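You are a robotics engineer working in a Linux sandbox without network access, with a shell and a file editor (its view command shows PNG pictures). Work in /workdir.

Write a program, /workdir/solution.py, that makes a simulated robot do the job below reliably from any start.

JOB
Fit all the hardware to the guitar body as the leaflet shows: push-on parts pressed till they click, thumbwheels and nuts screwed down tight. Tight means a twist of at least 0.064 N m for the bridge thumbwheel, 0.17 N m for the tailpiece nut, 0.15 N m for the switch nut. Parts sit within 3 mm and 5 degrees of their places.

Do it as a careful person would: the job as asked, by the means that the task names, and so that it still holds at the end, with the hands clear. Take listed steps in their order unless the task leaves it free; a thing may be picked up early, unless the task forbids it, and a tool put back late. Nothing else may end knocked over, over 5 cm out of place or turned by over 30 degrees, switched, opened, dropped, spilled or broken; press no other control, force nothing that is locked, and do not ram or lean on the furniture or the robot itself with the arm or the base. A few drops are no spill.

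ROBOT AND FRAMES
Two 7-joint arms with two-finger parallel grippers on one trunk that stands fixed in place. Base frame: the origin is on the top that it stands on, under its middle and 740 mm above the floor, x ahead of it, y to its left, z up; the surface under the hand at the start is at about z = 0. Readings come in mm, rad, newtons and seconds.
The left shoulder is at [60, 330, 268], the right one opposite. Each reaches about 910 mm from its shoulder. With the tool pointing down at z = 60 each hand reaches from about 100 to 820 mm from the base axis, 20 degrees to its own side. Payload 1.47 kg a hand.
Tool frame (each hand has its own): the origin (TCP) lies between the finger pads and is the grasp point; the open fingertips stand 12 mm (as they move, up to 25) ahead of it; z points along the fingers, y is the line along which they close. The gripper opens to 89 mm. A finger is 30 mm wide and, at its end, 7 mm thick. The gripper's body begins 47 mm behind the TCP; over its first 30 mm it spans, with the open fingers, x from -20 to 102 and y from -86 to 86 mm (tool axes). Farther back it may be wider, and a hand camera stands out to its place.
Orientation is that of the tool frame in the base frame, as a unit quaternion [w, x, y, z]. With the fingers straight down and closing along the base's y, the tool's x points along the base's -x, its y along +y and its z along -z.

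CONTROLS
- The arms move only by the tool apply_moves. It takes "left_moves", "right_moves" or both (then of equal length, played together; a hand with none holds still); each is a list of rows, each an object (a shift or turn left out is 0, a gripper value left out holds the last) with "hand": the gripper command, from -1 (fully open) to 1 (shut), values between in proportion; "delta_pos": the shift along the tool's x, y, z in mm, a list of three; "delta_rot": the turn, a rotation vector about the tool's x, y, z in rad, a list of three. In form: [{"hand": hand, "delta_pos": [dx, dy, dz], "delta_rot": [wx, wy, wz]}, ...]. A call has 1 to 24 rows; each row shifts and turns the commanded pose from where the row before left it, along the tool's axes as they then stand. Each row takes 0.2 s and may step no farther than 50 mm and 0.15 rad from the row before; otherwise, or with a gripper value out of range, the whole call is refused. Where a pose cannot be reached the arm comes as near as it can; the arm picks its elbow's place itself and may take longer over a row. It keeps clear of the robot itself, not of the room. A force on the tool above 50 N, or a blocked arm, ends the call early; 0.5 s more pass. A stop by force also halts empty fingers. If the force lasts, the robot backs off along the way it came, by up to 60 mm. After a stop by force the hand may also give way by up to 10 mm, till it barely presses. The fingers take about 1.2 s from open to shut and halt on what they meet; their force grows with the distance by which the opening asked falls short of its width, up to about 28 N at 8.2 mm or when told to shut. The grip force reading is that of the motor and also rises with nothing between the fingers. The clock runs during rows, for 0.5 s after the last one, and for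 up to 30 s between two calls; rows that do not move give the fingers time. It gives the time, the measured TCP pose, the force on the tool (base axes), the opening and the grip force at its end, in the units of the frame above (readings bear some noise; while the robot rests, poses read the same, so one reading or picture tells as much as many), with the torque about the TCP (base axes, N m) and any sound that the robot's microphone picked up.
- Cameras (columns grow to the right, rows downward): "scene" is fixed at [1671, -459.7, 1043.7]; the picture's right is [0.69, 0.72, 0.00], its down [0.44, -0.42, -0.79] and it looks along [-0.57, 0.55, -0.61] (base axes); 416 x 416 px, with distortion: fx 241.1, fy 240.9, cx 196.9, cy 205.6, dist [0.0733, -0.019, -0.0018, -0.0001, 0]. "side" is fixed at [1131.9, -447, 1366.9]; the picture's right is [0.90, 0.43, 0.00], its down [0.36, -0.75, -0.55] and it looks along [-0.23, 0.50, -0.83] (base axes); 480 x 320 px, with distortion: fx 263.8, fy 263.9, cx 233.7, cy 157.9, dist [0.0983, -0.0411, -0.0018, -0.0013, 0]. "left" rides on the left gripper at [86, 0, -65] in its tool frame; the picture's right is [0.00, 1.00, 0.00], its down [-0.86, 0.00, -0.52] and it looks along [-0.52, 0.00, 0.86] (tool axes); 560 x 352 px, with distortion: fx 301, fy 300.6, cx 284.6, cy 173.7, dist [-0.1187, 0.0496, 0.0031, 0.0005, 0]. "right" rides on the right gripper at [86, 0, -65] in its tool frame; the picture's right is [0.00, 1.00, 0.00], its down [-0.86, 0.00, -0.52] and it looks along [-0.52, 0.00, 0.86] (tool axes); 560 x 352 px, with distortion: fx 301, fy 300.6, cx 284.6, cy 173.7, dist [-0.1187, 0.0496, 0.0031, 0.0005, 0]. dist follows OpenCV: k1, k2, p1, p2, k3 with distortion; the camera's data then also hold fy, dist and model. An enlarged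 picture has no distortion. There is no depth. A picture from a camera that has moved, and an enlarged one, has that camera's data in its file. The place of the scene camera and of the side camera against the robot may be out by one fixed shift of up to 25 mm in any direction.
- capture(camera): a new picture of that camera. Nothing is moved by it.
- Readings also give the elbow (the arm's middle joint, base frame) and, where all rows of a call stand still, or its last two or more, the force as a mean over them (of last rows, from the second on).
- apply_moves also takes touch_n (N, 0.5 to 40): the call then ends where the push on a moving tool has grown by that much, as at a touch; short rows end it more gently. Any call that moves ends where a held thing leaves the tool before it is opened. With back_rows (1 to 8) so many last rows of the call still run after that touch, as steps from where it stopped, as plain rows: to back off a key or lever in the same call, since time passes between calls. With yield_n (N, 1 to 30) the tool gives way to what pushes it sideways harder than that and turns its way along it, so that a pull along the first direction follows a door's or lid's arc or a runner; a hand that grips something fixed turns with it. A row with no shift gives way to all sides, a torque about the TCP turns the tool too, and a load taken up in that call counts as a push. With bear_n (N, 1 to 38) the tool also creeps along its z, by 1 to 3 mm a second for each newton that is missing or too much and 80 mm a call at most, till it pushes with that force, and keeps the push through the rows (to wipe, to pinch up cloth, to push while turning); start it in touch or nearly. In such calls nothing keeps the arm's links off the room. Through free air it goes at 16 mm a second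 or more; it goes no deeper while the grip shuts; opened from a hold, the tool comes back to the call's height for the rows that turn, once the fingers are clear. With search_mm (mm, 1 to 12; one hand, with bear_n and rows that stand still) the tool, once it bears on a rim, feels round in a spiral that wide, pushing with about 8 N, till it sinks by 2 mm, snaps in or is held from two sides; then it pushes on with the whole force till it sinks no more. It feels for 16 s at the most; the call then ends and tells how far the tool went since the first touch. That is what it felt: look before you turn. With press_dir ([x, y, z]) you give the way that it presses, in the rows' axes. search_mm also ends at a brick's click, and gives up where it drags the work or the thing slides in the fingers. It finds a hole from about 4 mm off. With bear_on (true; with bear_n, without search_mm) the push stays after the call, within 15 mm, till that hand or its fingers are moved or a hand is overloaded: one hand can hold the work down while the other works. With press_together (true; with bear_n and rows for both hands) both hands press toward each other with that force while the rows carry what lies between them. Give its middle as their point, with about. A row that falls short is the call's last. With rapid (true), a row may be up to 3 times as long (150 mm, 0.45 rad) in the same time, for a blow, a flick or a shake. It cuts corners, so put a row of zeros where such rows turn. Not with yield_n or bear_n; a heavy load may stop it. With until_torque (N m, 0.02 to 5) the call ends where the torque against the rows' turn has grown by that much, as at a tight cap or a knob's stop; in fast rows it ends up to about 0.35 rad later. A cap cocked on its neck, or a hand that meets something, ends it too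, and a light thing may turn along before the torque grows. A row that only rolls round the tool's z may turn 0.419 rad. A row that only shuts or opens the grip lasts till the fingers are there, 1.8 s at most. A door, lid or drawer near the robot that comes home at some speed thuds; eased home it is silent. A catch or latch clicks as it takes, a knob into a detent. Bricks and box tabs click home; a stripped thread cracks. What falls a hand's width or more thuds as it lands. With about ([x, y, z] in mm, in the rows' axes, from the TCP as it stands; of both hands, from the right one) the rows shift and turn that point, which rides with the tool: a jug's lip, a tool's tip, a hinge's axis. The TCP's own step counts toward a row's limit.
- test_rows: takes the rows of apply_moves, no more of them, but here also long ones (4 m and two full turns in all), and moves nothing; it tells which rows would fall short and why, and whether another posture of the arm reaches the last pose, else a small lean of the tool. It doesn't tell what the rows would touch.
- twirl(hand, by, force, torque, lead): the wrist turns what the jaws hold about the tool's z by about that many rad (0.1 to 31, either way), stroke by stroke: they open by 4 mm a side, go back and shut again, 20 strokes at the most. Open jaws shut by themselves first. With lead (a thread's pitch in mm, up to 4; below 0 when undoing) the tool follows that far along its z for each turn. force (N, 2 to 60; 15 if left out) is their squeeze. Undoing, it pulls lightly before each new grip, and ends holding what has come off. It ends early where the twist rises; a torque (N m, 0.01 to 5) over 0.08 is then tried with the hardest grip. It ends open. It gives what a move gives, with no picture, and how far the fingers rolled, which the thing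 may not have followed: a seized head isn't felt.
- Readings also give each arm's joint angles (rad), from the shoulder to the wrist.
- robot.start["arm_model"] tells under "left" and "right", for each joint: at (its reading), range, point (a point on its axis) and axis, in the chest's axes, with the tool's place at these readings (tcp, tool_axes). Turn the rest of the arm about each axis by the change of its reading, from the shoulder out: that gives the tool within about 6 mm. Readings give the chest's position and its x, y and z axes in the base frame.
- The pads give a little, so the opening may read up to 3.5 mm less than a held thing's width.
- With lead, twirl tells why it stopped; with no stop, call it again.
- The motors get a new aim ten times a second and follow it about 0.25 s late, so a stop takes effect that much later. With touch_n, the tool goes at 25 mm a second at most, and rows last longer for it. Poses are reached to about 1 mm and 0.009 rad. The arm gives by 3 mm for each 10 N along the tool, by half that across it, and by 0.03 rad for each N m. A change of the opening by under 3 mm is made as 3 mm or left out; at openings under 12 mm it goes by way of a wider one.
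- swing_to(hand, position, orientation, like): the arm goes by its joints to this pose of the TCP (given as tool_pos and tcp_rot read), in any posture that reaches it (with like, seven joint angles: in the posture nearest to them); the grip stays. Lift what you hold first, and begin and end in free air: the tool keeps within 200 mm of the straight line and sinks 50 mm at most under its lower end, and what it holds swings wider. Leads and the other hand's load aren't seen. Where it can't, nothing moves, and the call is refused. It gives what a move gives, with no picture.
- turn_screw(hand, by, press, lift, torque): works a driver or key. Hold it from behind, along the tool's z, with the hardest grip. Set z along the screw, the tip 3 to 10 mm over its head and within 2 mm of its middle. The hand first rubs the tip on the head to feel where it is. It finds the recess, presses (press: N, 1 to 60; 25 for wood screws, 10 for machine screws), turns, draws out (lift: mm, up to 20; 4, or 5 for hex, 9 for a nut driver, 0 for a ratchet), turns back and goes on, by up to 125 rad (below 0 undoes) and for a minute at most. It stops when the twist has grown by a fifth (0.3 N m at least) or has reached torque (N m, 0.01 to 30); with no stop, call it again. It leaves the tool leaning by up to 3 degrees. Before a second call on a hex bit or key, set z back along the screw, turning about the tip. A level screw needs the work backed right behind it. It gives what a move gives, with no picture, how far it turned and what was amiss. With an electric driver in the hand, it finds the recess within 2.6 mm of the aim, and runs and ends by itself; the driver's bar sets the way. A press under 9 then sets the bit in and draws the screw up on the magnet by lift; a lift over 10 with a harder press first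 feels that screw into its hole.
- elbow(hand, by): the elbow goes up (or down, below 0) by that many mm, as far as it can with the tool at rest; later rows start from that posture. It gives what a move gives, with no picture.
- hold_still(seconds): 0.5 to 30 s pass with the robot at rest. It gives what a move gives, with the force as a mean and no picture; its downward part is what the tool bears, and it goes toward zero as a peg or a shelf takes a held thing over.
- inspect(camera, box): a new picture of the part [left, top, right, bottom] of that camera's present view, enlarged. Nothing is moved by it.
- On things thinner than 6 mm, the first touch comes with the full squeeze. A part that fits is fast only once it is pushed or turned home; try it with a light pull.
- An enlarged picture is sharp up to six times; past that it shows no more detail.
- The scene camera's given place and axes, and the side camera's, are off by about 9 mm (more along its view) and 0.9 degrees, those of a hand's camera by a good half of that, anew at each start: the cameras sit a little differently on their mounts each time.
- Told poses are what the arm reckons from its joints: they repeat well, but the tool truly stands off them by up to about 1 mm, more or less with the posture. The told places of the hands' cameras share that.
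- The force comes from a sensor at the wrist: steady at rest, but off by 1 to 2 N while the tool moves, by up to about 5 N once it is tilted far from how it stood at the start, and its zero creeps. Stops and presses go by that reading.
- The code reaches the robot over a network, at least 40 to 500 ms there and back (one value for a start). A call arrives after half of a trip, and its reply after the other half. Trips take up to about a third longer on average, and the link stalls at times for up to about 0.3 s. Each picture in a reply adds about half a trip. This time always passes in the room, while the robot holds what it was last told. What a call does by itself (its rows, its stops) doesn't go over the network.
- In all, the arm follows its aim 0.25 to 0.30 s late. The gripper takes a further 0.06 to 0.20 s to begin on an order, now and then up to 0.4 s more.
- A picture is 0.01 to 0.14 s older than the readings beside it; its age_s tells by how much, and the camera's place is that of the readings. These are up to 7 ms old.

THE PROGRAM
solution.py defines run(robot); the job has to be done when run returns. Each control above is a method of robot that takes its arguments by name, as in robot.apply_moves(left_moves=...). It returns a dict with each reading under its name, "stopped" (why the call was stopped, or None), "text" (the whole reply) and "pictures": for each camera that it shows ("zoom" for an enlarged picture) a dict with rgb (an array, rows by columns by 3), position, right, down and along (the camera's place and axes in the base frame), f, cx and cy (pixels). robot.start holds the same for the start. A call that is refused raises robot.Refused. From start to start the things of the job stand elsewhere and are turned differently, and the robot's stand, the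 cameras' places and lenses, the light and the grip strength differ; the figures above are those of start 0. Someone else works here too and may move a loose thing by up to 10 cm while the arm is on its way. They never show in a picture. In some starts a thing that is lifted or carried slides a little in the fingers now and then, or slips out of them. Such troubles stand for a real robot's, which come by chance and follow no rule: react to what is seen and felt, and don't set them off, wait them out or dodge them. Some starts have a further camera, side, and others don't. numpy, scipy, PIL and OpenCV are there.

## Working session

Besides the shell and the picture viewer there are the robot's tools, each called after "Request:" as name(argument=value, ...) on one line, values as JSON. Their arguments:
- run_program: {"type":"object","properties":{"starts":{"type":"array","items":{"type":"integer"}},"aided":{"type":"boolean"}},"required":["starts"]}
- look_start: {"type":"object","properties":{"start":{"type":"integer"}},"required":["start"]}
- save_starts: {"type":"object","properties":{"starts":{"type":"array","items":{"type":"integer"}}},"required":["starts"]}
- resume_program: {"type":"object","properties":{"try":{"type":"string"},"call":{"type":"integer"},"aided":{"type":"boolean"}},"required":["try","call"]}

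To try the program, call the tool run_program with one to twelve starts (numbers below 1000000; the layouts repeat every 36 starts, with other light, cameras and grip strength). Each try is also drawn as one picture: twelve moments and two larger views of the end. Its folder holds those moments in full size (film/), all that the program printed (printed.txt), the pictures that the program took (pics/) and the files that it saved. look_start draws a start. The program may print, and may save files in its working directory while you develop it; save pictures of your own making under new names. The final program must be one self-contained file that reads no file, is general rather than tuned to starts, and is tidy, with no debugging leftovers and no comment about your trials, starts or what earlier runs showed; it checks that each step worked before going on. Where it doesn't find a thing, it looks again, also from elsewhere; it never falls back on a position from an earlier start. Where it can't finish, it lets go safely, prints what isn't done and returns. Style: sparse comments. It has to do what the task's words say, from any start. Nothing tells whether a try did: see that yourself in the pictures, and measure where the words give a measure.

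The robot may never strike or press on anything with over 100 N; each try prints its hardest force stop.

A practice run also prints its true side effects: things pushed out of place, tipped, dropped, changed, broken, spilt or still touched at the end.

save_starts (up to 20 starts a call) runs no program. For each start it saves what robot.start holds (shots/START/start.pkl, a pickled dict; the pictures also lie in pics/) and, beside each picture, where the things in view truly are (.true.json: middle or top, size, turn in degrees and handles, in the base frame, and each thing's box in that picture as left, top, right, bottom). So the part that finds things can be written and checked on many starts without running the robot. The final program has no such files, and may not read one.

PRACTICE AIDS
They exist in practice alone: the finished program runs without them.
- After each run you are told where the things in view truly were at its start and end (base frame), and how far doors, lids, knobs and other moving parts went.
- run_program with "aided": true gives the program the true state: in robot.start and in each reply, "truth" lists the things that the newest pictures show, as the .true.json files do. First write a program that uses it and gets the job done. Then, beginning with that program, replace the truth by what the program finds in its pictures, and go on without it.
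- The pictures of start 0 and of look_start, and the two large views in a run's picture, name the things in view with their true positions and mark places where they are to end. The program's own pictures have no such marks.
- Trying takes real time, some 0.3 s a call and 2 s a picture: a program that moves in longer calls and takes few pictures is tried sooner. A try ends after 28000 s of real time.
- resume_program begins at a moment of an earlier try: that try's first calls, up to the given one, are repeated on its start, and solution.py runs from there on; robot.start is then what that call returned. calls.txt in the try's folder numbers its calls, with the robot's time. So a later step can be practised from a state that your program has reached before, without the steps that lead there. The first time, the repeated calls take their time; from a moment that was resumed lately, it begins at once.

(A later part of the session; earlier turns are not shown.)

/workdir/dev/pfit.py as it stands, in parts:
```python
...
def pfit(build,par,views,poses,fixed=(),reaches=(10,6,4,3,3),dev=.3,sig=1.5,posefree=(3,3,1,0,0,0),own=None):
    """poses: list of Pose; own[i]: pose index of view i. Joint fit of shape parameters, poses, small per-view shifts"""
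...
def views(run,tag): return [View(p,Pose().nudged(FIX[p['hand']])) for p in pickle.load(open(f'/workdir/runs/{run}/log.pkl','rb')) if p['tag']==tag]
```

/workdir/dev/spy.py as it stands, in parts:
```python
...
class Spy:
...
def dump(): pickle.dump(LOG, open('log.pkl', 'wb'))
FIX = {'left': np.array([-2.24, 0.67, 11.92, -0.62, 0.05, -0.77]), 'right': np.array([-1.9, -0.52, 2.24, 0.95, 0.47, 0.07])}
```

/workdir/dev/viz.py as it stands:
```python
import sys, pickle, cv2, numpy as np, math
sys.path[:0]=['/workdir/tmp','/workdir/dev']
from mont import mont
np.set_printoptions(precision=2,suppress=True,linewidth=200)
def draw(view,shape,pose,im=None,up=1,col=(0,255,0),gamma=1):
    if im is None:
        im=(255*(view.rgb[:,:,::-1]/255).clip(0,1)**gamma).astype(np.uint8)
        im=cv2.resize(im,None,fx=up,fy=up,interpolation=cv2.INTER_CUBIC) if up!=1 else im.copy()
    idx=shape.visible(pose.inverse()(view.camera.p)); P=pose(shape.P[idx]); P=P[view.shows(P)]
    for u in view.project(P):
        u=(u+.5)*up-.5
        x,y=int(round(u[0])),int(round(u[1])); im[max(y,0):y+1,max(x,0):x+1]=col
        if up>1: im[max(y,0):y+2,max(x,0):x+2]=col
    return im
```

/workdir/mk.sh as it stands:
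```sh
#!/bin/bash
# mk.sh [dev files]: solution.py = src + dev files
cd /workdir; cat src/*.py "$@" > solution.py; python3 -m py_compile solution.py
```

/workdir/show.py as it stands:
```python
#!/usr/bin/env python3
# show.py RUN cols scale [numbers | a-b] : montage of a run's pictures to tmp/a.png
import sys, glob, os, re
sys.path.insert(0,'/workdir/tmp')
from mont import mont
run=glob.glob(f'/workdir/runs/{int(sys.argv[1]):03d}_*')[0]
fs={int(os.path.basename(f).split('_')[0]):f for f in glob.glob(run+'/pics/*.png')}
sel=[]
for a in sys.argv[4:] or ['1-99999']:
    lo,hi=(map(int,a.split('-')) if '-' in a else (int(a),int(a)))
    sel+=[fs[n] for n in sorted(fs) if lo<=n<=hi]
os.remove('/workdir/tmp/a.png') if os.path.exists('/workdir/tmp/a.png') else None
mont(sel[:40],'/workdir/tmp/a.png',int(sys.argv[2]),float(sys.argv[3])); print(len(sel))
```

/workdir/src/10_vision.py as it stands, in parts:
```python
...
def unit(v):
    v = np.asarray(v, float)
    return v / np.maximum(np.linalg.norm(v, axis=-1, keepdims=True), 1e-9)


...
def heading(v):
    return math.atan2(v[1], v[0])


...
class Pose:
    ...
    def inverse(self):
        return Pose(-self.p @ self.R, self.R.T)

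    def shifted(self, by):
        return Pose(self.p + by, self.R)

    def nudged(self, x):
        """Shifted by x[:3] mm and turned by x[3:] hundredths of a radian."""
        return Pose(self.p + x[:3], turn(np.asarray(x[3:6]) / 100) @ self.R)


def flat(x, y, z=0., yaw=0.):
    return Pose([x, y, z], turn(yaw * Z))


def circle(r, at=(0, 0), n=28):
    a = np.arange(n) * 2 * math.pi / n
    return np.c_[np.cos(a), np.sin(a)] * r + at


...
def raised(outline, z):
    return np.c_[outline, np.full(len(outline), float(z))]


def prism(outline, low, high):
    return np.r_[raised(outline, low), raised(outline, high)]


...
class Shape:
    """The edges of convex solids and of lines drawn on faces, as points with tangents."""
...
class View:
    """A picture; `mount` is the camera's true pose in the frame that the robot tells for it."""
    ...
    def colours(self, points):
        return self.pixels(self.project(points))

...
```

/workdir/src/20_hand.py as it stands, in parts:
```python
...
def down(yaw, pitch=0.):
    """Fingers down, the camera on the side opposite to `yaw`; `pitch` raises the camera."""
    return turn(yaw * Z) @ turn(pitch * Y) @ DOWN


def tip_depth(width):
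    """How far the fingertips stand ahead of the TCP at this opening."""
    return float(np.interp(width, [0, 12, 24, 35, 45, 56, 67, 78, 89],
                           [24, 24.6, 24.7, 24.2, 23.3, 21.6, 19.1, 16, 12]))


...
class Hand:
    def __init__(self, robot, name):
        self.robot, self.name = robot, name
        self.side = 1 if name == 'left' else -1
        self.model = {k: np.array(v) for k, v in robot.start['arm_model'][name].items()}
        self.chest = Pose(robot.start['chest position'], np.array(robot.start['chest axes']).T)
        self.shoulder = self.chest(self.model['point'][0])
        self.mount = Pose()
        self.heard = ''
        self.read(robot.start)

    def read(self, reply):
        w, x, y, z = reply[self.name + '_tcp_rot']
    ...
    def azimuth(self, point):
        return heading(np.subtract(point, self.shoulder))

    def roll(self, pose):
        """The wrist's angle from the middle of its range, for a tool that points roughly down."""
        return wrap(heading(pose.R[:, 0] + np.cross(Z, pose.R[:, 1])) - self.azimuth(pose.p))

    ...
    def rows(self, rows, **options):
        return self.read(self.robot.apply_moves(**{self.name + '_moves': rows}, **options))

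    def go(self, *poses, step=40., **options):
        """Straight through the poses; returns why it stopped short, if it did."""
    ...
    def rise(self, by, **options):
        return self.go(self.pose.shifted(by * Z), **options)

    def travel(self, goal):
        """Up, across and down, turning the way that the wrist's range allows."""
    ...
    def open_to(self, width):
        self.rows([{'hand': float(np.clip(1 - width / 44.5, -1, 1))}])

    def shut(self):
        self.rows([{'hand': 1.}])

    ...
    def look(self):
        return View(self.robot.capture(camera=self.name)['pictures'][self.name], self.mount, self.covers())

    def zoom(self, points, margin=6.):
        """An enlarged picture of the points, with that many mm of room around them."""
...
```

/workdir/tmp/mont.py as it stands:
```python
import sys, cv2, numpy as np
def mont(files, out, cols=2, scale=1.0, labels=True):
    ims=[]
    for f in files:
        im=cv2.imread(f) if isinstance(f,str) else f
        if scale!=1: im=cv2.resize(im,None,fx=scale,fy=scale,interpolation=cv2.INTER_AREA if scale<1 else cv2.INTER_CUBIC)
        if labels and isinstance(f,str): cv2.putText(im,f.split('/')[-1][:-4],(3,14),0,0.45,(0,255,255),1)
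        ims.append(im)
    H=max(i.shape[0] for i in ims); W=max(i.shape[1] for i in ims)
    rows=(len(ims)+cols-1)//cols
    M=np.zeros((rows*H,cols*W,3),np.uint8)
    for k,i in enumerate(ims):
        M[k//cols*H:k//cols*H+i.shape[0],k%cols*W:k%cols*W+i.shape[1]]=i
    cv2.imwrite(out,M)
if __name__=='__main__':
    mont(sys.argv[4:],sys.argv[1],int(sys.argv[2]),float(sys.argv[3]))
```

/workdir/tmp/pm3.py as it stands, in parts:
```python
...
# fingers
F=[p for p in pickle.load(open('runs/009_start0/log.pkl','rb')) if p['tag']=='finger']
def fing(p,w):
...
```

```bash
cd /workdir && grep -E "==|bottom|STOP|bear|twirl|\[.*'\]" runs/011_start0/printed.txt | cut -c1-250 | head -70; ./show.py 11 5 0.55
```

```text
== wheel
  #17 t=33 apply_moves l {'touch_n': 4} p=[504.3, -112.9, 72.5] F=[-0.2, 0.1, 0.0] Mz=0.0 w=22.9 g=28.3 STOP:row 16 touch 
bottom at 45.70833333333333
  #18 t=34 apply_moves l {'bear_n': 4} p=[504.3, -112.9, 72.5] F=[-2.3, 2.3, 5.1] Mz=0.0 w=22.9 g=28.5  
  #19 t=104 twirl l {'by': 25, 'force': 20, 'torque': 0.09, 'lead': 1.0} p=[504.5, -112.9, 69.4] F=[-0.1, -0.2, -0.1] Mz=-0.01 w=34.3 g=0.1 STOP:the twist at the wrist rose to the torque asked for ['fingers rolled: 17.994', 'strokes: 8']
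bottom at 42.608333333333334
== tail
  #32 t=125 apply_moves l {'touch_n': 3} p=[457.8, -48.5, 70.0] F=[0.0, -0.1, 0.1] Mz=-0.01 w=18.7 g=28.5 STOP:row 6 touch 
  #47 t=153 apply_moves r {'touch_n': 4} p=[543.6, -158.9, 70.9] F=[-0.6, 0.5, 0.6] Mz=-0.01 w=18.7 g=27.8 STOP:row 20 touch 
bottom at 42.641666666666666
  #48 t=154 apply_moves r {'bear_n': 10} p=[543.7, -159.0, 70.7] F=[-4.3, -0.8, 9.7] Mz=0.14 w=18.7 g=27.5  
bottom at 42.44166666666666
  #49 t=156 apply_moves r {'bear_n': 20} p=[543.7, -158.9, 70.7] F=[-9.1, -2.6, 18.7] Mz=-0.02 w=18.7 g=27.9  
bottom at 42.44166666666666
== nut
  #63 t=178 apply_moves l {'touch_n': 3} p=[458.4, -49.1, 71.2] F=[-0.3, 0.1, 0.2] Mz=0.0 w=22.4 g=27.3 STOP:row 6 touch 
  #78 t=201 apply_moves r {'touch_n': 4} p=[584.1, -156.8, 88.2] F=[-0.3, 0.3, 0.0] Mz=0.03 w=22.0 g=28.5 STOP:row 6 touch 
bottom at 61.40833333333333
  #79 t=202 apply_moves r {'bear_n': 4} p=[584.1, -156.7, 88.2] F=[-3.3, -1.0, 5.5] Mz=0.03 w=22.0 g=27.7  
  #80 t=264 twirl r {'by': 25, 'force': 20, 'torque': 0.22, 'lead': 1.0} p=[583.4, -156.4, 84.8] F=[0.0, -0.1, -0.2] Mz=0.02 w=34.3 g=0.1  ['fingers rolled: 19.024', 'strokes: 7']
  #81 t=325 twirl r {'by': 25, 'force': 20, 'torque': 0.22, 'lead': 1.0} p=[584.4, -156.5, 81.2] F=[0.3, 0.4, -0.2] Mz=0.03 w=34.3 g=0.1  ['fingers rolled: 15.708', 'strokes: 6']
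  #82 t=349 twirl r {'by': 25, 'force': 20, 'torque': 0.22, 'lead': 1.0} p=[583.7, -157.5, 80.4] F=[0.2, 0.8, -0.3] Mz=0.03 w=34.3 g=0.0 STOP:the twist at the wrist rose to the torque asked for ['fingers rolled: 2.339', 'strokes: 3']
bottom at 53.608333333333334
== pickup
  #96 t=370 apply_moves r {'touch_n': 4} p=[539.5, -60.7, 69.6] F=[0.4, 0.3, 0.7] Mz=0.03 w=38.1 g=27.1 STOP:row 15 touch 
bottom at 27.569999999999993
  #97 t=372 apply_moves r {'bear_n': 10} p=[539.7, -60.5, 69.5] F=[-3.1, -1.2, 9.0] Mz=0.03 w=38.1 g=27.7  
bottom at 27.47
  #98 t=373 apply_moves r {'bear_n': 20} p=[539.9, -60.2, 69.3] F=[-8.0, -3.8, 19.9] Mz=0.04 w=38.1 g=27.2  
bottom at 27.269999999999996
  #99 t=375 apply_moves r {'bear_n': 30} p=[539.2, -60.4, 68.3] F=[-12.9, -6.7, 29.1] Mz=0.05 w=38.1 g=27.3  ['heard: snap']
bottom at 26.269999999999996
  #100 t=376 apply_moves r {'bear_n': 38} p=[540.0, -60.5, 66.3] F=[-17.1, -8.5, 36.6] Mz=0.01 w=38.1 g=27.9  
bottom at 24.269999999999996
== ring
  #108 t=386 apply_moves r {'touch_n': 5} p=[512.7, -318.6, 35.8] F=[-0.3, 0.5, 0.9] Mz=0.02 w=64.5 g=0.0 STOP:row 6 touch 
  #110 t=390 apply_moves r  p=[511.9, -318.1, 79.9] F=[-0.5, 0.4, -0.6] Mz=0.03 w=0.0 g=20.6 STOP:row 2 the held thing left the tool 
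  #115 t=397 apply_moves r {'touch_n': 4} p=[539.0, -60.6, 78.6] F=[-0.2, 0.5, 0.3] Mz=0.03 w=0.0 g=20.2 STOP:row 5 touch 
bottom at 53.97272727272727
  #116 t=398 apply_moves r {'bear_n': 10} p=[539.2, -60.5, 78.5] F=[-5.8, -2.7, 10.9] Mz=0.04 w=0.0 g=21.5  
bottom at 53.872727272727275
  #117 t=399 apply_moves r {'bear_n': 20} p=[539.2, -60.4, 78.5] F=[-10.7, -5.6, 20.5] Mz=0.04 w=0.0 g=22.1  
bottom at 53.872727272727275
  #118 t=401 apply_moves r {'bear_n': 30} p=[539.2, -60.4, 78.5] F=[-16.7, -8.8, 31.3] Mz=0.03 w=0.0 g=21.9  
bottom at 53.872727272727275
  #119 t=402 apply_moves r {'bear_n': 38} p=[539.2, -60.4, 78.4] F=[-20.6, -11.1, 38.8] Mz=0.04 w=0.0 g=21.7  
bottom at 53.77272727272728
== washer
  #135 t=429 apply_moves l {'touch_n': 4} p=[442.6, 88.1, 74.3] F=[-0.2, 0.0, 0.3] Mz=0.0 w=34.8 g=28.3 STOP:row 16 touch 
bottom at 53.0
== snut
  #150 t=452 apply_moves l {'touch_n': 4} p=[441.8, 88.6, 77.2] F=[0.0, 0.1, 0.7] Mz=0.0 w=24.4 g=27.6 STOP:row 17 touch 
bottom at 50.400000000000006
  #151 t=453 apply_moves l {'bear_n': 4} p=[441.9, 88.6, 77.2] F=[-2.0, 1.4, 5.1] Mz=0.01 w=24.4 g=27.9  
  #152 t=517 twirl l {'by': 25, 'force': 20, 'torque': 0.2, 'lead': 1.0} p=[441.6, 88.2, 75.1] F=[0.3, 0.4, 0.2] Mz=-0.01 w=37.6 g=0.1  ['fingers rolled: 19.199', 'strokes: 7']
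  #153 t=579 twirl l {'by': 25, 'force': 20, 'torque': 0.2, 'lead': 1.0} p=[441.3, 89.3, 72.5] F=[-0.1, 0.5, -0.5] Mz=0.0 w=37.6 g=0.0  ['fingers rolled: 15.708', 'strokes: 6']
  #154 t=604 twirl l {'by': 25, 'force': 20, 'torque': 0.2, 'lead': 1.0} p=[441.7, 88.8, 72.3] F=[0.1, 1.0, 0.0] Mz=0.0 w=37.6 g=0.1 STOP:the twist at the wrist rose to the torque asked for ['fingers rolled: 2.217', 'strokes: 3']
bottom at 45.5
== knob
  #167 t=628 apply_moves l {'touch_n': 3} p=[458.4, -49.7, 69.4] F=[-0.5, 0.5, 0.3] Mz=0.01 w=22.4 g=28.2 STOP:row 6 touch 
  #182 t=652 apply_moves r {'touch_n': 4} p=[628.9, -130.2, 78.0] F=[0.6, 0.8, -0.3] Mz=0.03 w=22.9 g=28.2 STOP:row 10 touch 
bottom at 49.70833333333333
  #183 t=653 apply_moves r {'bear_n': 10} p=[629.8, -129.9, 75.9] F=[-3.1, 0.4, 10.5] Mz=0.03 w=22.9 g=27.6  
bottom at 47.608333333333334
  #184 t=655 apply_moves r {'bear_n': 20} p=[629.9, -129.7, 75.7] F=[-8.5, -1.1, 20.2] Mz=0.03 w=22.9 g=27.8  
bottom at 47.40833333333333
  #185 t=656 apply_moves r {'bear_n': 30} p=[632.4, -128.8, 68.0] F=[-5.6, 0.1, 21.8] Mz=0.01 w=22.9 g=27.8  
bottom at 39.70833333333333
  #186 t=658 apply_moves r {'bear_n': 38} p=[632.8, -128.8, 67.4] F=[-14.8, -2.9, 37.9] Mz=0.02 w=22.9 g=28.1  
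bottom at 39.108333333333334
27
```

View /workdir/tmp/a.png

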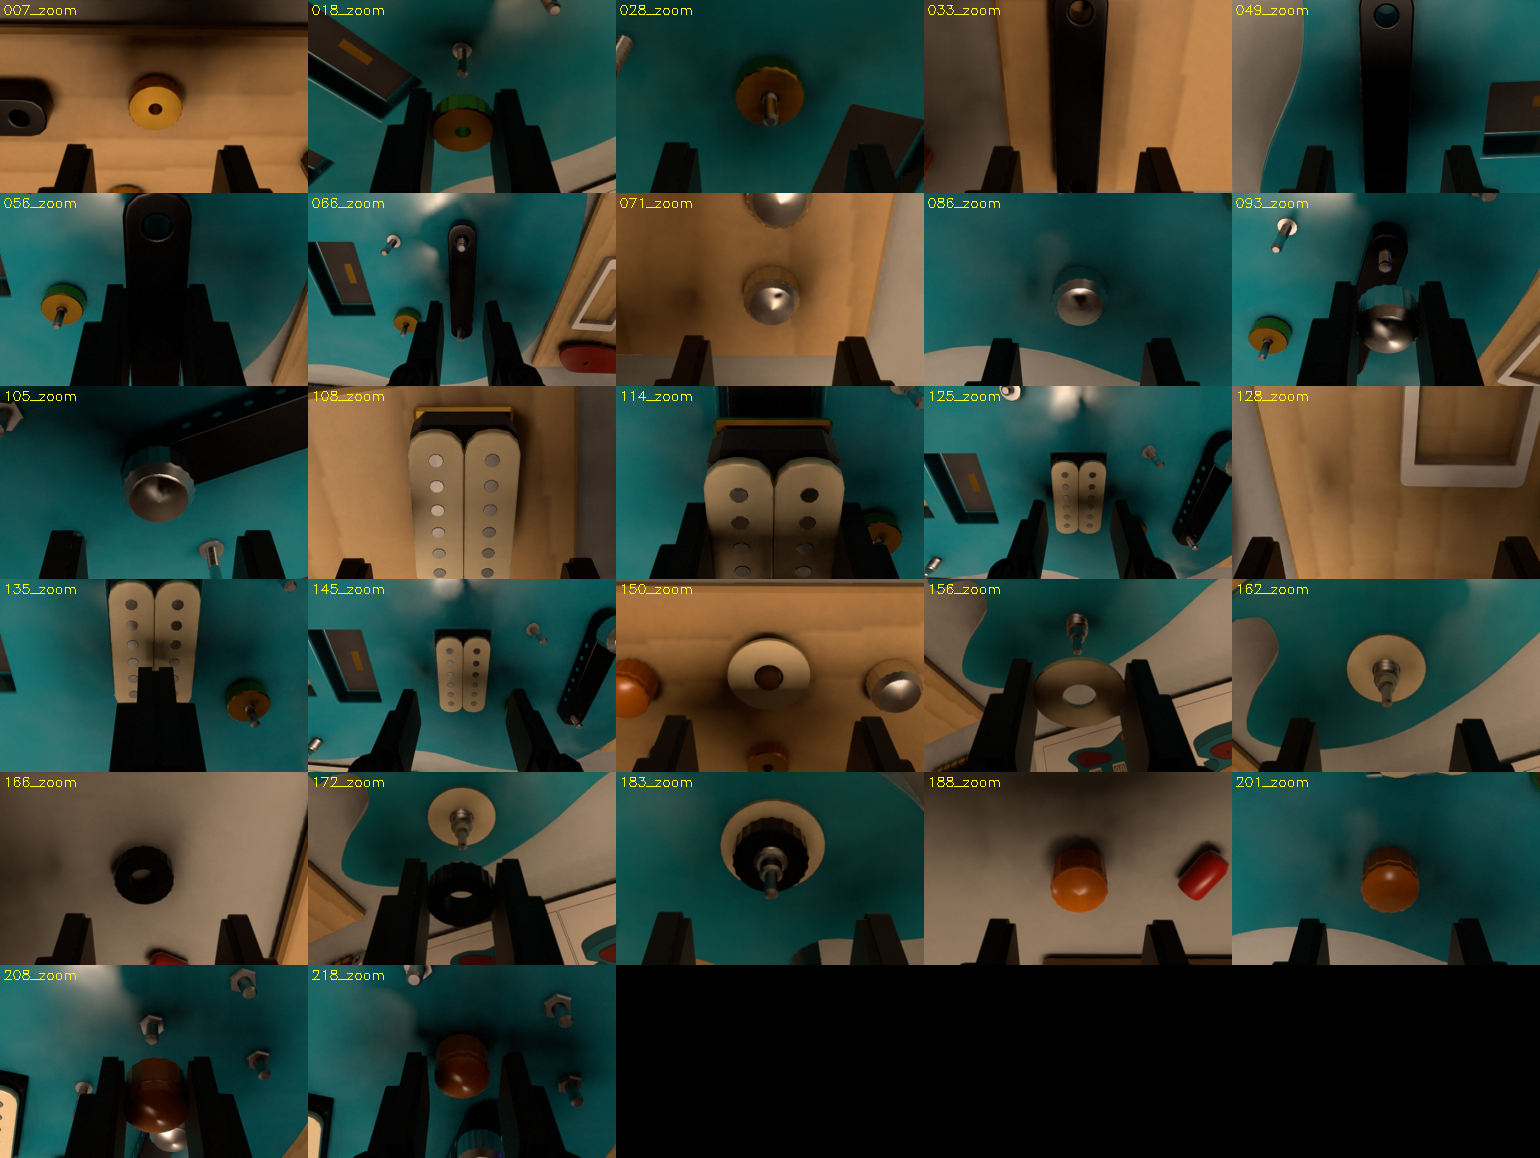

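```bash
cd /workdir && cat > tmp/g0.py <<'EOF'
exec(open('/workdir/dev/pfit.py').read())
V=views('009_start0','guard'); F=flat(417,-359,0,math.pi/2)
v,u=np.meshgrid(np.arange(45,-45,-.125),np.arange(-85,85,.125),indexing='ij')
ims=[]
for w in V:
    im=w.colours(F(np.stack([u,v,u*0+22],-1))); im=(255*(im[:,:,::-1]/255).clip(0,1)**.7).astype(np.uint8).copy()
    for a in range(-80,81,20): cv2.line(im,(int((a+85)*8),0),(int((a+85)*8),720),(255,255,0),1); cv2.putText(im,str(a),(int((a+85)*8),20),0,.7,(255,255,255),2)
    for a in range(-40,41,20): cv2.line(im,(0,int((45-a)*8)),(1360,int((45-a)*8)),(255,255,0),1)
    ims.append(im)
mont(ims,'tmp/a.png',2,.55)
EOF
python3 tmp/g0.py
```

```text
(no output)
```

View /workdir/tmp/a.png

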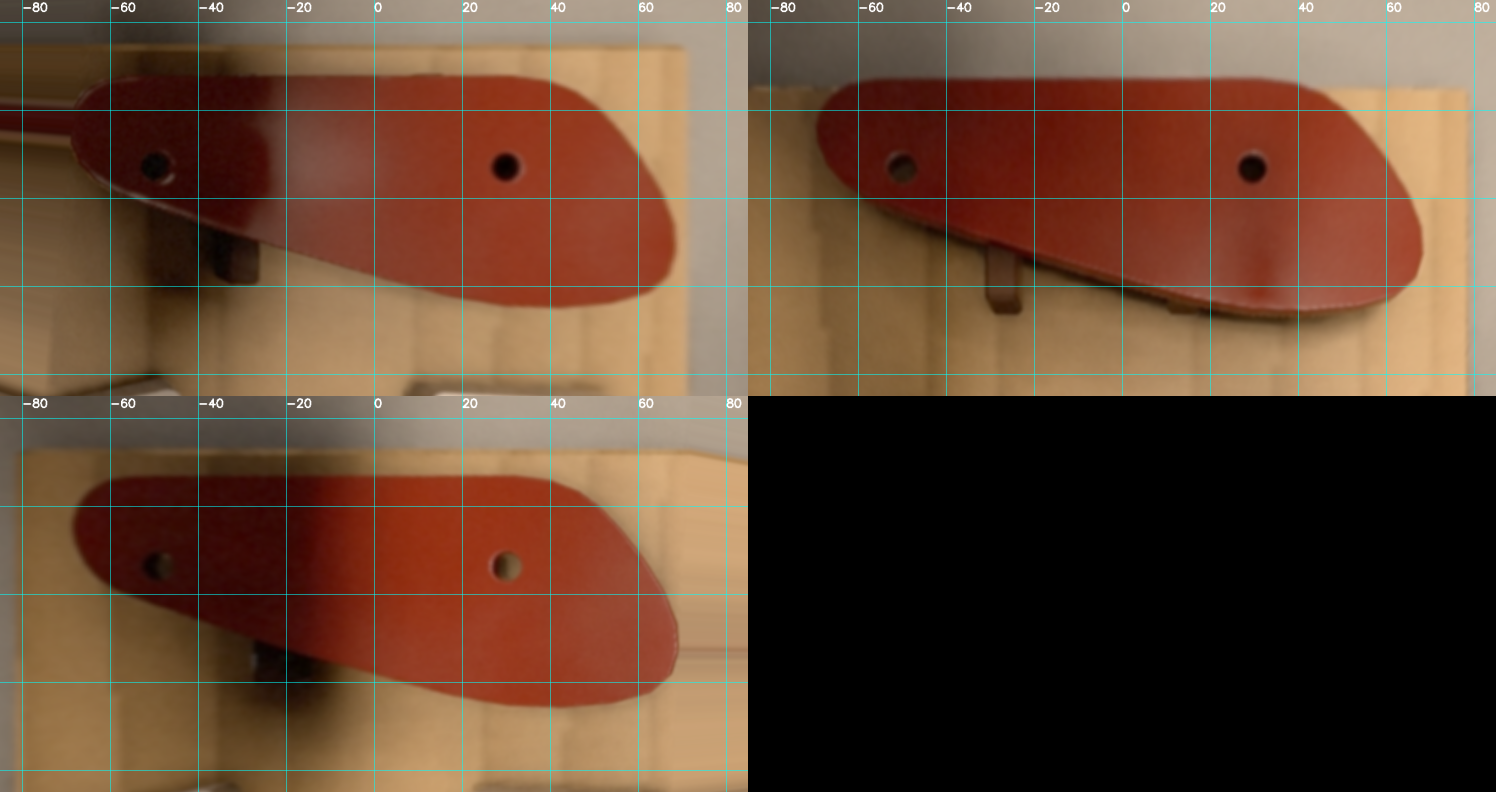

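```bash
cd /workdir && cat > tmp/g1.py <<'EOF'
exec(open('/workdir/dev/pfit.py').read())
V=views('009_start0','guard'); F=flat(417,-359,18,math.pi/2)@flat(0,0)
px=[(137,476),(112,480),(90,492),(76,510),(73,530),(81,556),(100,578),(120,592),(200,620),(290,650),(375,676),(445,694),(505,704),(557,707),(612,703),(652,693),(671,676),(679,650),(677,625),(663,592),(638,552),(605,512),(580,491),(550,480),(515,476)]
K=np.array([((x/4.4-85),45-(y-396)/4.4) for x,y in px])
n=unit(np.roll(K,-1,0)-np.roll(K,1,0))[:,::-1]*[1,-1]
def out(p): return K+n*np.array([getattr(p,f'k{i}') for i in range(len(K))])[:,None]
def build(p): return Shape([prism(out(p),0,p.h)],[raised(circle(p.r,(u,7)),p.h) for u in (-50,30)],step=1.)
par={**{f'k{i}':0. for i in range(len(K))},'h':4.,'r':3.3}
o,S,ps,P,sup=pfit(build,par,V,[F],reaches=(8,5,4,3,3,2),posefree=(2,2,1,0,0,2))
print(o['h'],o['r'],sup,P[0].p,math.degrees(heading(P[0].R[:,0])))
print((out(type('P',(),o))-[-10,7]).round(1).ravel().tolist())
mont([draw(v,S,p,up=1) for v,p in zip(V,ps)],'tmp/a.png',3)
EOF
python3 tmp/g1.py
cat > dev/e3.py <<'EOF'
def run(robot):
    robot = Spy(robot)
    L, R = Hand(robot, 'left'), Hand(robot, 'right')
    def park(h): h.travel(Pose([380, 450*h.side, 220], down(math.pi + .3*h.side)))
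    for h in (L, R): h.mount = Pose().nudged(FIX[h.name])
    G = flat(539, -35, 0, math.radians(92.66)) @ flat(0, 1.2)
    def best(h, P, yaw):
        return min((Pose(P, down(yaw + k*math.pi)) for k in (0, 1)), key=lambda p: abs(h.roll(p)))
    def pick(h, P, yaw, w, up, extra=14):
        T = best(h, np.array(P) + (up + tip_depth(w) + .6)*Z, yaw)
        h.open_to(w + extra); h.travel(T.shifted(45*Z)); h.zoom(P, 40); h.go(T.shifted(20*Z)); h.go(T, step=4, touch_n=5); h.shut(); h.rise(45)
        return up + tip_depth(w) + .6
    def insert(h, S, yaw, d, top, low, **kw):
        T = best(h, S + d*Z, h.azimuth(S) + math.pi if yaw is None else yaw)
        h.travel(T.shifted((top+25)*Z)); h.zoom([h.pose([0,0,d]), S+top*Z], 30); h.go(T.shifted((top+12)*Z)); h.go(T.shifted((top+3)*Z))
        h.go(T.shifted((low-3)*Z), step=1.5, touch_n=4); print('bottom at', h.pose.p[2]-d)
    def press(h, d, forces=(10, 20, 30, 38), **kw):
        for f in forces:
            try: h.rows([{}]*4, bear_n=f, **kw)
            except robot.Refused as e: print(e)
            print('bottom at', h.pose.p[2]-d)
    def leave(h, w, S, m=40):
        h.open_to(w+6); h.rise(45); h.zoom(S+50*Z, m)
    def poke(h, S, z, **kw):
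        h.shut(); T = best(h, S + (z+24.6)*Z, h.azimuth(S)); h.travel(T.shifted(20*Z)); h.go(T.shifted(5*Z)); h.go(T.shifted(-4*Z), step=1.5, touch_n=3); press(h, 24.6, **kw); h.rise(45); h.zoom(S+50*Z, 30)
    gy = math.radians(92.66)
    R.rise(30)
    print('== knob'); poke(R, G([-100, -87, 0]), 65.5, yield_n=2)
    print('== ring'); S = G([-26, 0, 0]); d = pick(R, [565, -343, 8], math.radians(86+90), 50, 1.5); insert(R, S, gy+math.pi/2, d, 54, 42); press(R, d, (10,15,20,25,30), yield_n=2); leave(R, 50, S, 70)
    print('== guard'); Gd = flat(417, -359, 18, math.pi/2)
    T = Pose(Gd([24, 1, -1]), down(math.pi/2, 0.25)); T = T @ Pose([0, 0, -22.5]); print(R.roll(T))
    R.open_to(68); R.travel(T.shifted(45*Z)); R.zoom(Gd.p, 80); R.go(T.shifted(20*Z)); R.go(T, step=4, touch_n=5); R.shut(); held = R.pose.inverse() @ Gd; R.rise(45); R.look()
    seat = G @ flat(62, -85, 50); T = seat @ held.inverse()
    R.travel(T.shifted(30*Z)); R.look(); R.go(T.shifted(12*Z)); R.go(T.shifted(-3*Z), step=1.5, touch_n=4); print((R.pose@held).p); R.look()
    R.open_to(60); R.rise(45); R.look(); park(R)
    poke(L, G([52, -78, 0]), 55, press_dir=[0.4, 0, 0.9])
    print('== strip'); S = G([-76, 37, 0]); L.open_to(34); T = best(L, S + 69.5*Z, L.azimuth(S)); L.travel(T.shifted(20*Z)); L.go(T)
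    for tq in (.1, .15, .2, .3, .45, .7):
        L.read(robot.twirl(hand='left', by=3, force=20, torque=tq, lead=1.0))
    L.rise(50)
    S = G([128, 90, 0]); L.open_to(36); T = best(L, S + 72*Z, L.azimuth(S)); L.travel(T.shifted(20*Z)); L.go(T)
    for tq in (.2, .3, .4, .5, .7):
        L.read(robot.twirl(hand='left', by=3, force=20, torque=tq, lead=1.0))
    L.rise(50); L.look()
    dump()
EOF
./mk.sh dev/spy.py dev/e3.py
```

```text
3.43 3.15 [0.86 0.86 0.89] [ 417.06 -358.94   17.88] 89.98750252524515
[-43.9, 20.7, -49.9, 20.0, -54.7, 16.4, -59.0, 12.7, -59.7, 7.4, -57.4, 1.2, -52.6, -3.7, -47.6, -6.3, -29.5, -12.9, -9.0, -19.5, 10.4, -25.1, 26.2, -29.5, 39.8, -31.9, 51.6, -32.3, 64.0, -31.3, 72.9, -28.8, 76.9, -25.3, 79.0, -19.7, 78.8, -14.1, 76.1, -6.3, 70.4, 2.8, 62.8, 11.9, 57.0, 16.7, 50.1, 19.5, 42.1, 20.7]
```

Request:
resume_program(try="011_start0", call=189, aided=true)

```text
start 0: the program crashed; ended at 674 s after 10 calls; force stops 0; side effects: none; picture: runs/012_start0/film.png
truly, at the start (base frame, mm): guitar body middle [539.0, -35.0, 35.0], turned 93.0 degrees; saddle bridge middle [337.0, 301.0, 7.0], turned -180.0 degrees; tailpiece middle [438.0, 377.0, 15.0], turned 90.0 degrees; switch washer middle [520.0, 255.0, 19.0], turned 90.0 degrees; black pickup middle [659.0, -312.0, 22.0], turned -19.0 degrees; pickup ring middle [512.0, -319.0, 12.0], turned 87.0 degrees; cream pickup middle [613.0, -411.0, 22.0], turned 82.0 degrees; pickup ring middle [498.0, -441.0, 12.0], turned -167.0 degrees; bridge thumbwheel middle [520.0, 315.0, 12.0], turned 90.0 degrees; tailpiece nut middle [420.0, 266.0, 16.0], turned 131.0 degrees; bridge thumbwheel middle [534.0, 379.0, 12.0], turned 34.0 degrees; tailpiece nut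 middle [463.0, 264.0, 16.0], turned -104.0 degrees; volume knob middle [583.0, 264.0, 17.0], turned -42.0 degrees; volume knob middle [398.0, 461.0, 9.0], turned 62.0 degrees; tone knob middle [616.0, 346.0, 17.0], turned -65.0 degrees; tone knob middle [609.0, 474.0, 9.0], turned -96.0 degrees
truly, at the end (base frame, mm): guitar body middle [538.0, -35.0, 35.0], turned 93.0 degrees; saddle bridge middle [337.0, 301.0, 7.0], turned -180.0 degrees; tailpiece middle [544.0, -159.0, 49.0], turned -87.0 degrees; switch washer middle [440.0, 90.0, 43.0], turned 146.0 degrees; black pickup middle [659.0, -312.0, 22.0], turned -19.0 degrees; pickup ring middle [565.0, -343.0, 12.0], turned 86.0 degrees; cream pickup middle [538.0, -60.0, 40.0], turned 93.0 degrees; pickup ring middle [498.0, -441.0, 12.0], turned -167.0 degrees; bridge thumbwheel middle [520.0, 315.0, 12.0], turned 90.0 degrees; tailpiece nut middle [584.0, -156.0, 63.0], turned 119.0 degrees; bridge thumbwheel middle [504.0, -112.0, 47.0], turned -90.0 degrees; tailpiece nut middle [463.0, 264.0, 16.0], turned -104.0 degrees; volume knob middle [583.0, 264.0, 17.0], turned -42.0 degrees; volume knob middle [629.0, -130.0, 55.0], turned -18.0 degrees; tone knob middle [616.0, 346.0, 17.0], turned -65.0 degrees; tone knob middle [609.0, 474.0, 9.0], turned -96.0 degrees
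  #1 t=662 apply_moves r  p=[629.5, -131.0, 116.9] F=[0.3, 0.0, 0.1] Mz=0.02 w=28.4 g=0.0  
== knob
  #2 t=664 apply_moves r  p=[629.4, -131.0, 116.8] F=[0.3, 0.1, 0.0] Mz=0.02 w=0.0 g=23.0  
  #3 t=665 apply_moves r  p=[629.5, -131.0, 110.1] F=[0.1, 0.4, 0.0] Mz=0.02 w=0.0 g=22.4  
  #4 t=666 apply_moves r  p=[629.0, -130.6, 94.9] F=[0.4, 0.5, -0.4] Mz=0.03 w=0.0 g=22.8  
  #5 t=667 apply_moves r {'touch_n': 3} p=[629.3, -130.8, 89.4] F=[0.4, 0.3, 0.4] Mz=0.03 w=0.0 g=22.0 STOP:row 5 touch 
  #6 t=669 apply_moves r {'bear_n': 10, 'yield_n': 2} p=[629.4, -130.6, 89.2] F=[-1.7, -0.2, 9.5] Mz=0.03 w=0.0 g=22.0  
bottom at 64.6
  #7 t=670 apply_moves r {'bear_n': 20, 'yield_n': 2} p=[629.3, -130.6, 89.0] F=[-3.7, -0.9, 18.5] Mz=0.02 w=0.0 g=22.3  
bottom at 64.4
  #8 t=672 apply_moves r {'bear_n': 30, 'yield_n': 2} p=[628.6, -130.9, 88.1] F=[-2.2, -1.0, 26.8] Mz=0.02 w=0.0 g=22.4  ['heard: snap']
bottom at 63.49999999999999
  #9 t=673 apply_moves r {'bear_n': 38, 'yield_n': 2} p=[628.3, -131.0, 88.0] F=[-2.6, -0.7, 36.4] Mz=0.01 w=0.0 g=21.8  
bottom at 63.4
  #10 t=674 apply_moves r  p=[620.0, -133.9, 105.0] F=[0.1, 0.5, 0.3] Mz=0.02 w=0.0 g=22.6  
Traceback (most recent call last):
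  File "solution.py", line 481, in run
    print('== knob'); poke(R, G([-100, -87, 0]), 65.5, yield_n=2)
                      ~~~~^^^^^^^^^^^^^^^^^^^^^^^^^^^^^^^^^^^^^^^
  File "solution.py", line 478, in poke
    h.shut(); T = best(h, S + (z+24.6)*Z, h.azimuth(S)); h.travel(T.shifted(20*Z)); h.go(T.shifted(5*Z)); h.go(T.shifted(-4*Z), step=1.5, touch_n=3); press(h, 24.6, **kw); h.rise(45); h.zoom(S+50*Z, 30)
                                                                                                                                                                                        ~~~~~~^^^^^^^^^^^^
  File "solution.py", line 407, in zoom
    lens = View(self.robot.start['pictures'][self.name])
                ~~~~~~~~~~~~~~~~~~~~~~~~~~~~^^^^^^^^^^^
KeyError: 'right'
```

```bash
cd /workdir && python3 - <<'EOF'
s=open('src/20_hand.py').read()
s=s.replace("""        self.heard = ''
        self.read(robot.start)
""","""        self.read(robot.start)
        self.lens = self.look()
""").replace("""        lens = View(self.robot.start['pictures'][self.name])
""","""        lens = self.lens
""")
open('src/20_hand.py','w').write(s)
s=open('dev/e3.py').read()
s=s.replace("""            print('bottom at', h.pose.p[2]-d)
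    def leave""","""            print('bottom at', h.pose.p[2]-d)
        h.rows([{}]*5, bear_n=1, yield_n=1)
    def leave""")
open('dev/e3.py','w').write(s)
EOF
./mk.sh dev/spy.py dev/e3.py
```

```text
(no output)
```

Request:
resume_program(try="011_start0", call=189)

```text
start 0: the program crashed; ended at 723 s after 46 calls; force stops 0; side effects: kit pickguard is still touched; picture: runs/013_start0/film.png
truly, at the start (base frame, mm): guitar body middle [539.0, -35.0, 35.0], turned 93.0 degrees; saddle bridge middle [337.0, 301.0, 7.0], turned -180.0 degrees; tailpiece middle [438.0, 377.0, 15.0], turned 90.0 degrees; switch washer middle [520.0, 255.0, 19.0], turned 90.0 degrees; black pickup middle [659.0, -312.0, 22.0], turned -19.0 degrees; pickup ring middle [512.0, -319.0, 12.0], turned 87.0 degrees; cream pickup middle [613.0, -411.0, 22.0], turned 82.0 degrees; pickup ring middle [498.0, -441.0, 12.0], turned -167.0 degrees; bridge thumbwheel middle [520.0, 315.0, 12.0], turned 90.0 degrees; tailpiece nut middle [420.0, 266.0, 16.0], turned 131.0 degrees; bridge thumbwheel middle [534.0, 379.0, 12.0], turned 34.0 degrees; tailpiece nut middle [463.0, 264.0, 16.0], turned -104.0 degrees; volume knob middle [583.0, 264.0, 17.0], turned -42.0 degrees; volume knob middle [398.0, 461.0, 9.0], turned 62.0 degrees; tone knob middle [616.0, 346.0, 17.0], turned -65.0 degrees; tone knob middle [609.0, 474.0, 9.0], turned -96.0 degrees
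truly, at the end (base frame, mm): guitar body middle [535.0, -36.0, 35.0], turned 93.0 degrees; saddle bridge middle [337.0, 301.0, 7.0], turned -180.0 degrees; tailpiece middle [541.0, -160.0, 49.0], turned -87.0 degrees; switch washer middle [438.0, 88.0, 43.0], turned 146.0 degrees; black pickup middle [659.0, -312.0, 22.0], turned -19.0 degrees; pickup ring middle [536.0, -62.0, 46.0], turned 93.0 degrees; cream pickup middle [536.0, -62.0, 40.0], turned 93.0 degrees; pickup ring middle [498.0, -441.0, 12.0], turned -167.0 degrees; bridge thumbwheel middle [520.0, 315.0, 12.0], turned 90.0 degrees; tailpiece nut middle [463.0, 264.0, 16.0], turned -104.0 degrees; volume knob middle [583.0, 264.0, 17.0], turned -42.0 degrees; switch nut middle [438.0, 88.0, 48.0], turned 41.0 degrees; switch tip middle [449.0, 462.0, 6.0], turned 154.0 degrees; pickguard middle [615.0, 20.0, 162.0], turned 94.0 degrees; fittings board middle [520.0, 315.0, 12.0], turned 90.0 degrees; guitar leaflet middle [210.0, 13.0, 133.0], turned 83.0 degrees
, 108.6] F=[0.2, 0.6, -0.2] Mz=0.02 w=68.0 g=0.0  
  #37 t=712 apply_moves r  p=[415.8, -329.4, 84.1] F=[0.4, 0.6, -0.1] Mz=0.01 w=68.0 g=0.0  
  #39 t=713 apply_moves r  p=[416.2, -329.1, 58.8] F=[0.0, 0.6, -0.1] Mz=0.02 w=68.0 g=0.1  
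  #40 t=715 apply_moves r {'touch_n': 5} p=[416.1, -329.6, 39.4] F=[0.0, 0.8, -0.1] Mz=0.03 w=68.0 g=0.1  
  #41 t=717 apply_moves r  p=[416.0, -329.6, 39.4] F=[-0.1, 0.4, 0.1] Mz=0.02 w=53.2 g=27.3  
  #42 t=718 apply_moves r  p=[415.3, -329.1, 84.2] F=[0.5, 0.3, -0.7] Mz=0.0 w=53.2 g=26.7  
  #44 t=722 apply_moves r  p=[613.2, 51.9, 162.9] F=[0.4, 0.6, -0.4] Mz=0.0 w=53.2 g=26.9 STOP:row 15 the arm was blocked (upper arm on something outside) ['right hand out of reach, approached as far as the arm can: row 14 (row 14: the arm is stretched; short by 8.0 mm and 0.0 rad)', 'the right upper arm leant on something, up to 23 N', 'stops so far: 1']
  #45 t=723 apply_moves r  p=[612.3, 50.1, 181.4] F=[0.2, 0.7, -0.1] Mz=0.01 w=53.2 g=27.8  ['right hand out of reach, approached as far as the arm can: row 1 (row 1: the arm is stretched; short by 9.0 mm and 0.0 rad)', 'the right upper arm leant on something, up to 8 N', 'stops so far: 1']
Traceback (most recent call last):
  File "solution.py", line 488, in run
    R.travel(T.shifted(30*Z)); R.look(); R.go(T.shifted(12*Z)); R.go(T.shifted(-3*Z), step=1.5, touch_n=4); print((R.pose@held).p); R.look()
    ~~~~~~~~^^^^^^^^^^^^^^^^^
  File "solution.py", line 380, in travel
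    self.swing(Pose([*goal.p[:2], max(height, CRUISE + 50)], goal.R))
    ~~~~~~~~~~^^^^^^^^^^^^^^^^^^^^^^^^^^^^^^^^^^^^^^^^^^^^^^^^^^^^^^^
  File "solution.py", line 389, in swing
    self.read(self.robot.swing_to(hand=self.name, position=goal.p.tolist(), orientation=[w, x, y, z],
              ~~~~~~~~~~~~~~~~~~~^^^^^^^^^^^^^^^^^^^^^^^^^^^^^^^^^^^^^^^^^^^^^^^^^^^^^^^^^^^^^^^^^^^^
  File "solution.py", line 438, in call
    r = f(**kw); s.n += 1
Refused: it found no way there; nothing moved
```

```bash
cd /workdir && cut -c1-200 runs/013_start0/printed.txt | sed -n 8,50p; python3 -c "
import cv2
im=cv2.imread('runs/013_start0/film.png'); print(im.shape); cv2.imwrite('tmp/b.png',im[600:])"; ls runs/013_start0/film
```

```text
bottom at 64.6
  #9 t=671 apply_moves r {'bear_n': 20, 'yield_n': 2} p=[629.4, -130.8, 89.0] F=[-1.9, 0.3, 17.4] Mz=0.02 w=0.0 g=22.7  
bottom at 64.4
  #10 t=672 apply_moves r {'bear_n': 30, 'yield_n': 2} p=[628.6, -130.8, 87.9] F=[-2.1, -0.7, 26.4] Mz=0.03 w=0.0 g=22.3  ['heard: snap']
bottom at 63.300000000000004
  #11 t=674 apply_moves r {'bear_n': 38, 'yield_n': 2} p=[628.7, -130.8, 87.8] F=[-2.5, -0.6, 36.2] Mz=0.02 w=0.0 g=22.4  
bottom at 63.199999999999996
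  #12 t=675 apply_moves r {'bear_n': 1, 'yield_n': 1} p=[624.4, -132.2, 88.3] F=[1.4, 0.7, 4.2] Mz=0.01 w=0.0 g=22.5  
  #13 t=676 apply_moves r  p=[622.9, -133.3, 128.8] F=[0.1, 0.6, -0.6] Mz=0.03 w=0.0 g=22.3  
== ring
  #15 t=678 apply_moves r  p=[622.9, -133.1, 129.2] F=[0.1, 0.3, -0.5] Mz=0.03 w=63.6 g=0.0  
  #16 t=681 apply_moves r  p=[565.4, -343.2, 77.6] F=[0.2, 0.7, 0.1] Mz=0.02 w=63.6 g=0.1  
  #18 t=682 apply_moves r  p=[565.3, -343.2, 53.1] F=[0.3, 0.1, -0.4] Mz=0.03 w=63.6 g=0.1  
  #19 t=684 apply_moves r {'touch_n': 5} p=[564.9, -342.9, 32.5] F=[0.3, 0.4, 0.1] Mz=0.01 w=63.6 g=0.0  
  #20 t=686 apply_moves r  p=[564.9, -342.9, 32.6] F=[0.2, 0.3, 0.4] Mz=0.02 w=49.9 g=27.5  
  #21 t=687 apply_moves r  p=[563.7, -343.5, 78.0] F=[0.2, 0.1, -0.2] Mz=0.02 w=49.9 g=27.8  
  #22 t=690 apply_moves r  p=[540.4, -59.8, 102.9] F=[0.2, 0.5, -0.4] Mz=0.03 w=49.9 g=27.2  
  #24 t=691 apply_moves r  p=[539.4, -61.3, 91.4] F=[0.0, 0.3, -0.2] Mz=0.02 w=49.9 g=27.3  
  #25 t=692 apply_moves r  p=[538.7, -61.9, 81.4] F=[0.2, 0.2, -0.3] Mz=0.03 w=49.9 g=27.2  
  #26 t=695 apply_moves r {'touch_n': 4} p=[538.7, -60.5, 68.0] F=[-0.1, 0.4, 0.7] Mz=0.02 w=49.9 g=27.2 STOP:row 11 touch 
bottom at 43.372727272727275
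  #27 t=697 apply_moves r {'bear_n': 10, 'yield_n': 2} p=[538.6, -60.4, 67.9] F=[0.3, 0.1, 7.6] Mz=0.03 w=49.9 g=26.8  
bottom at 43.27272727272728
  #28 t=698 apply_moves r {'bear_n': 15, 'yield_n': 2} p=[538.6, -60.3, 67.7] F=[-2.2, -1.1, 15.7] Mz=0.03 w=49.9 g=28.2  
bottom at 43.07272727272728
  #29 t=699 apply_moves r {'bear_n': 20, 'yield_n': 2} p=[538.6, -60.4, 67.6] F=[-2.3, -0.5, 18.9] Mz=0.03 w=49.9 g=27.8  
bottom at 42.97272727272727
  #30 t=701 apply_moves r {'bear_n': 25, 'yield_n': 2} p=[538.6, -60.2, 67.5] F=[-1.9, -0.6, 23.9] Mz=0.03 w=49.9 g=27.4  
bottom at 42.872727272727275
  #31 t=702 apply_moves r {'bear_n': 30, 'yield_n': 2} p=[538.0, -60.6, 66.5] F=[-2.5, -0.6, 28.5] Mz=0.04 w=49.9 g=27.4  ['heard: snap']
bottom at 41.872727272727275
  #32 t=704 apply_moves r {'bear_n': 1, 'yield_n': 1} p=[535.4, -62.1, 66.5] F=[2.7, 2.7, 1.4] Mz=0.02 w=49.9 g=27.4  
  #33 t=706 apply_moves r  p=[534.4, -62.6, 64.0] F=[0.2, 0.0, 0.0] Mz=0.02 w=56.1 g=0.2  
  #34 t=707 apply_moves r  p=[533.4, -63.3, 108.7] F=[0.1, 0.7, -0.3] Mz=0.02 w=56.1 g=0.0  
== guard
-1.5723878678197172
  #36 t=708 apply_moves r  p=[533.6, -63.2, 108.6] F=[0.2, 0.6, -0.2] Mz=0.02 w=68.0 g=0.0  
  #37 t=712 apply_moves r  p=[415.8, -329.4, 84.1] F=[0.4, 0.6, -0.1] Mz=0.01 w=68.0 g=0.0  
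  #39 t=713 apply_moves r  p=[416.2, -329.1, 58.8] F=[0.0, 0.6, -0.1] Mz=0.02 w=68.0 g=0.1  
  #40 t=715 apply_moves r {'touch_n': 5} p=[416.1, -329.6, 39.4] F=[0.0, 0.8, -0.1] Mz=0.03 w=68.0 g=0.1  
  #41 t=717 apply_moves r  p=[416.0, -329.6, 39.4] F=[-0.1, 0.4, 0.1] Mz=0.02 w=53.2 g=27.3  
  #42 t=718 apply_moves r  p=[415.3, -329.1, 84.2] F=[0.5, 0.3, -0.7] Mz=0.0 w=53.2 g=26.7  
  #44 t=722 apply_moves r  p=[613.2, 51.9, 162.9] F=[0.4, 0.6, -0.4] Mz=0.0 w=53.2 g=26.9 STOP:row 15 the arm was blocked (upper arm on something outside) ['right hand out of reach, approached as far 
(1000, 1280, 3)
00_661s.png
01_661s.png
02_661s.png
03_697s.png
04_697s.png
05_697s.png
06_697s.png
07_697s.png
08_697s.png
09_723s.png
10_723s.png
11_723s.png
```

View /workdir/tmp/b.png

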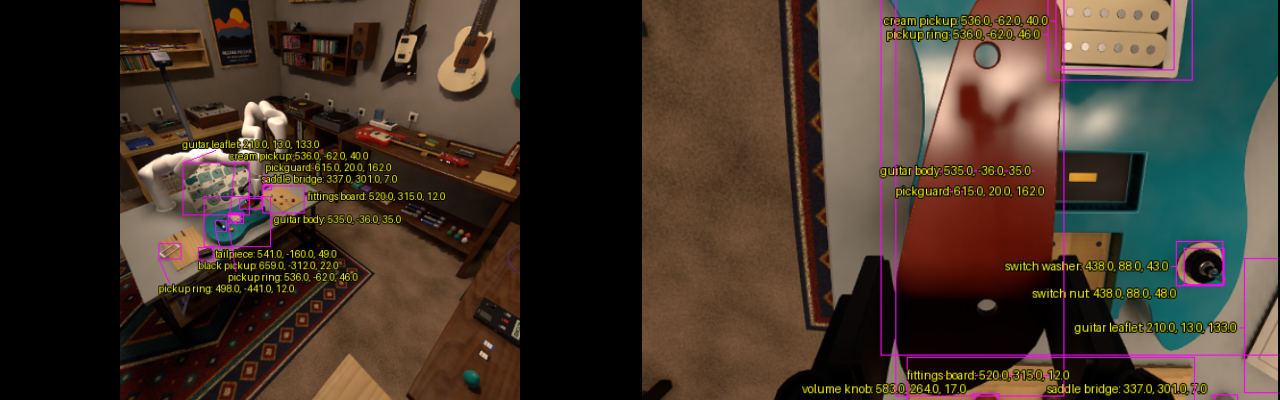

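```bash
cd /workdir && cat > tmp/lf.py <<'EOF'
import json,glob,pickle,numpy as np
for s in range(36):
    out=None
    for f in glob.glob(f'shots/{s}/pics/*.true.json'):
        for t in json.load(open(f))['things']:
            if 'leaflet' in t['name']: out=t
    if out: print(s,out)
EOF
python3 tmp/lf.py; grep -h -o "guitar leaflet.*" runs/*/printed.txt | head; python3 - <<'EOF'
import json,glob
f=sorted(glob.glob('/workdir/runs/013_start0/pics/*'))
print(f[-6:])
EOF
python3 tmp/mont.py tmp/a.png 4 1.0 runs/013_start0/film/09_723s.png shots/3/pics/000_scene.png shots/8/pics/000_side.png shots/20/pics/000_side.png
```

```text
['/workdir/runs/013_start0/pics/256_zoom.json', '/workdir/runs/013_start0/pics/256_zoom.png', '/workdir/runs/013_start0/pics/259_zoom.json', '/workdir/runs/013_start0/pics/259_zoom.png', '/workdir/runs/013_start0/pics/264_right.json', '/workdir/runs/013_start0/pics/264_right.png']
```

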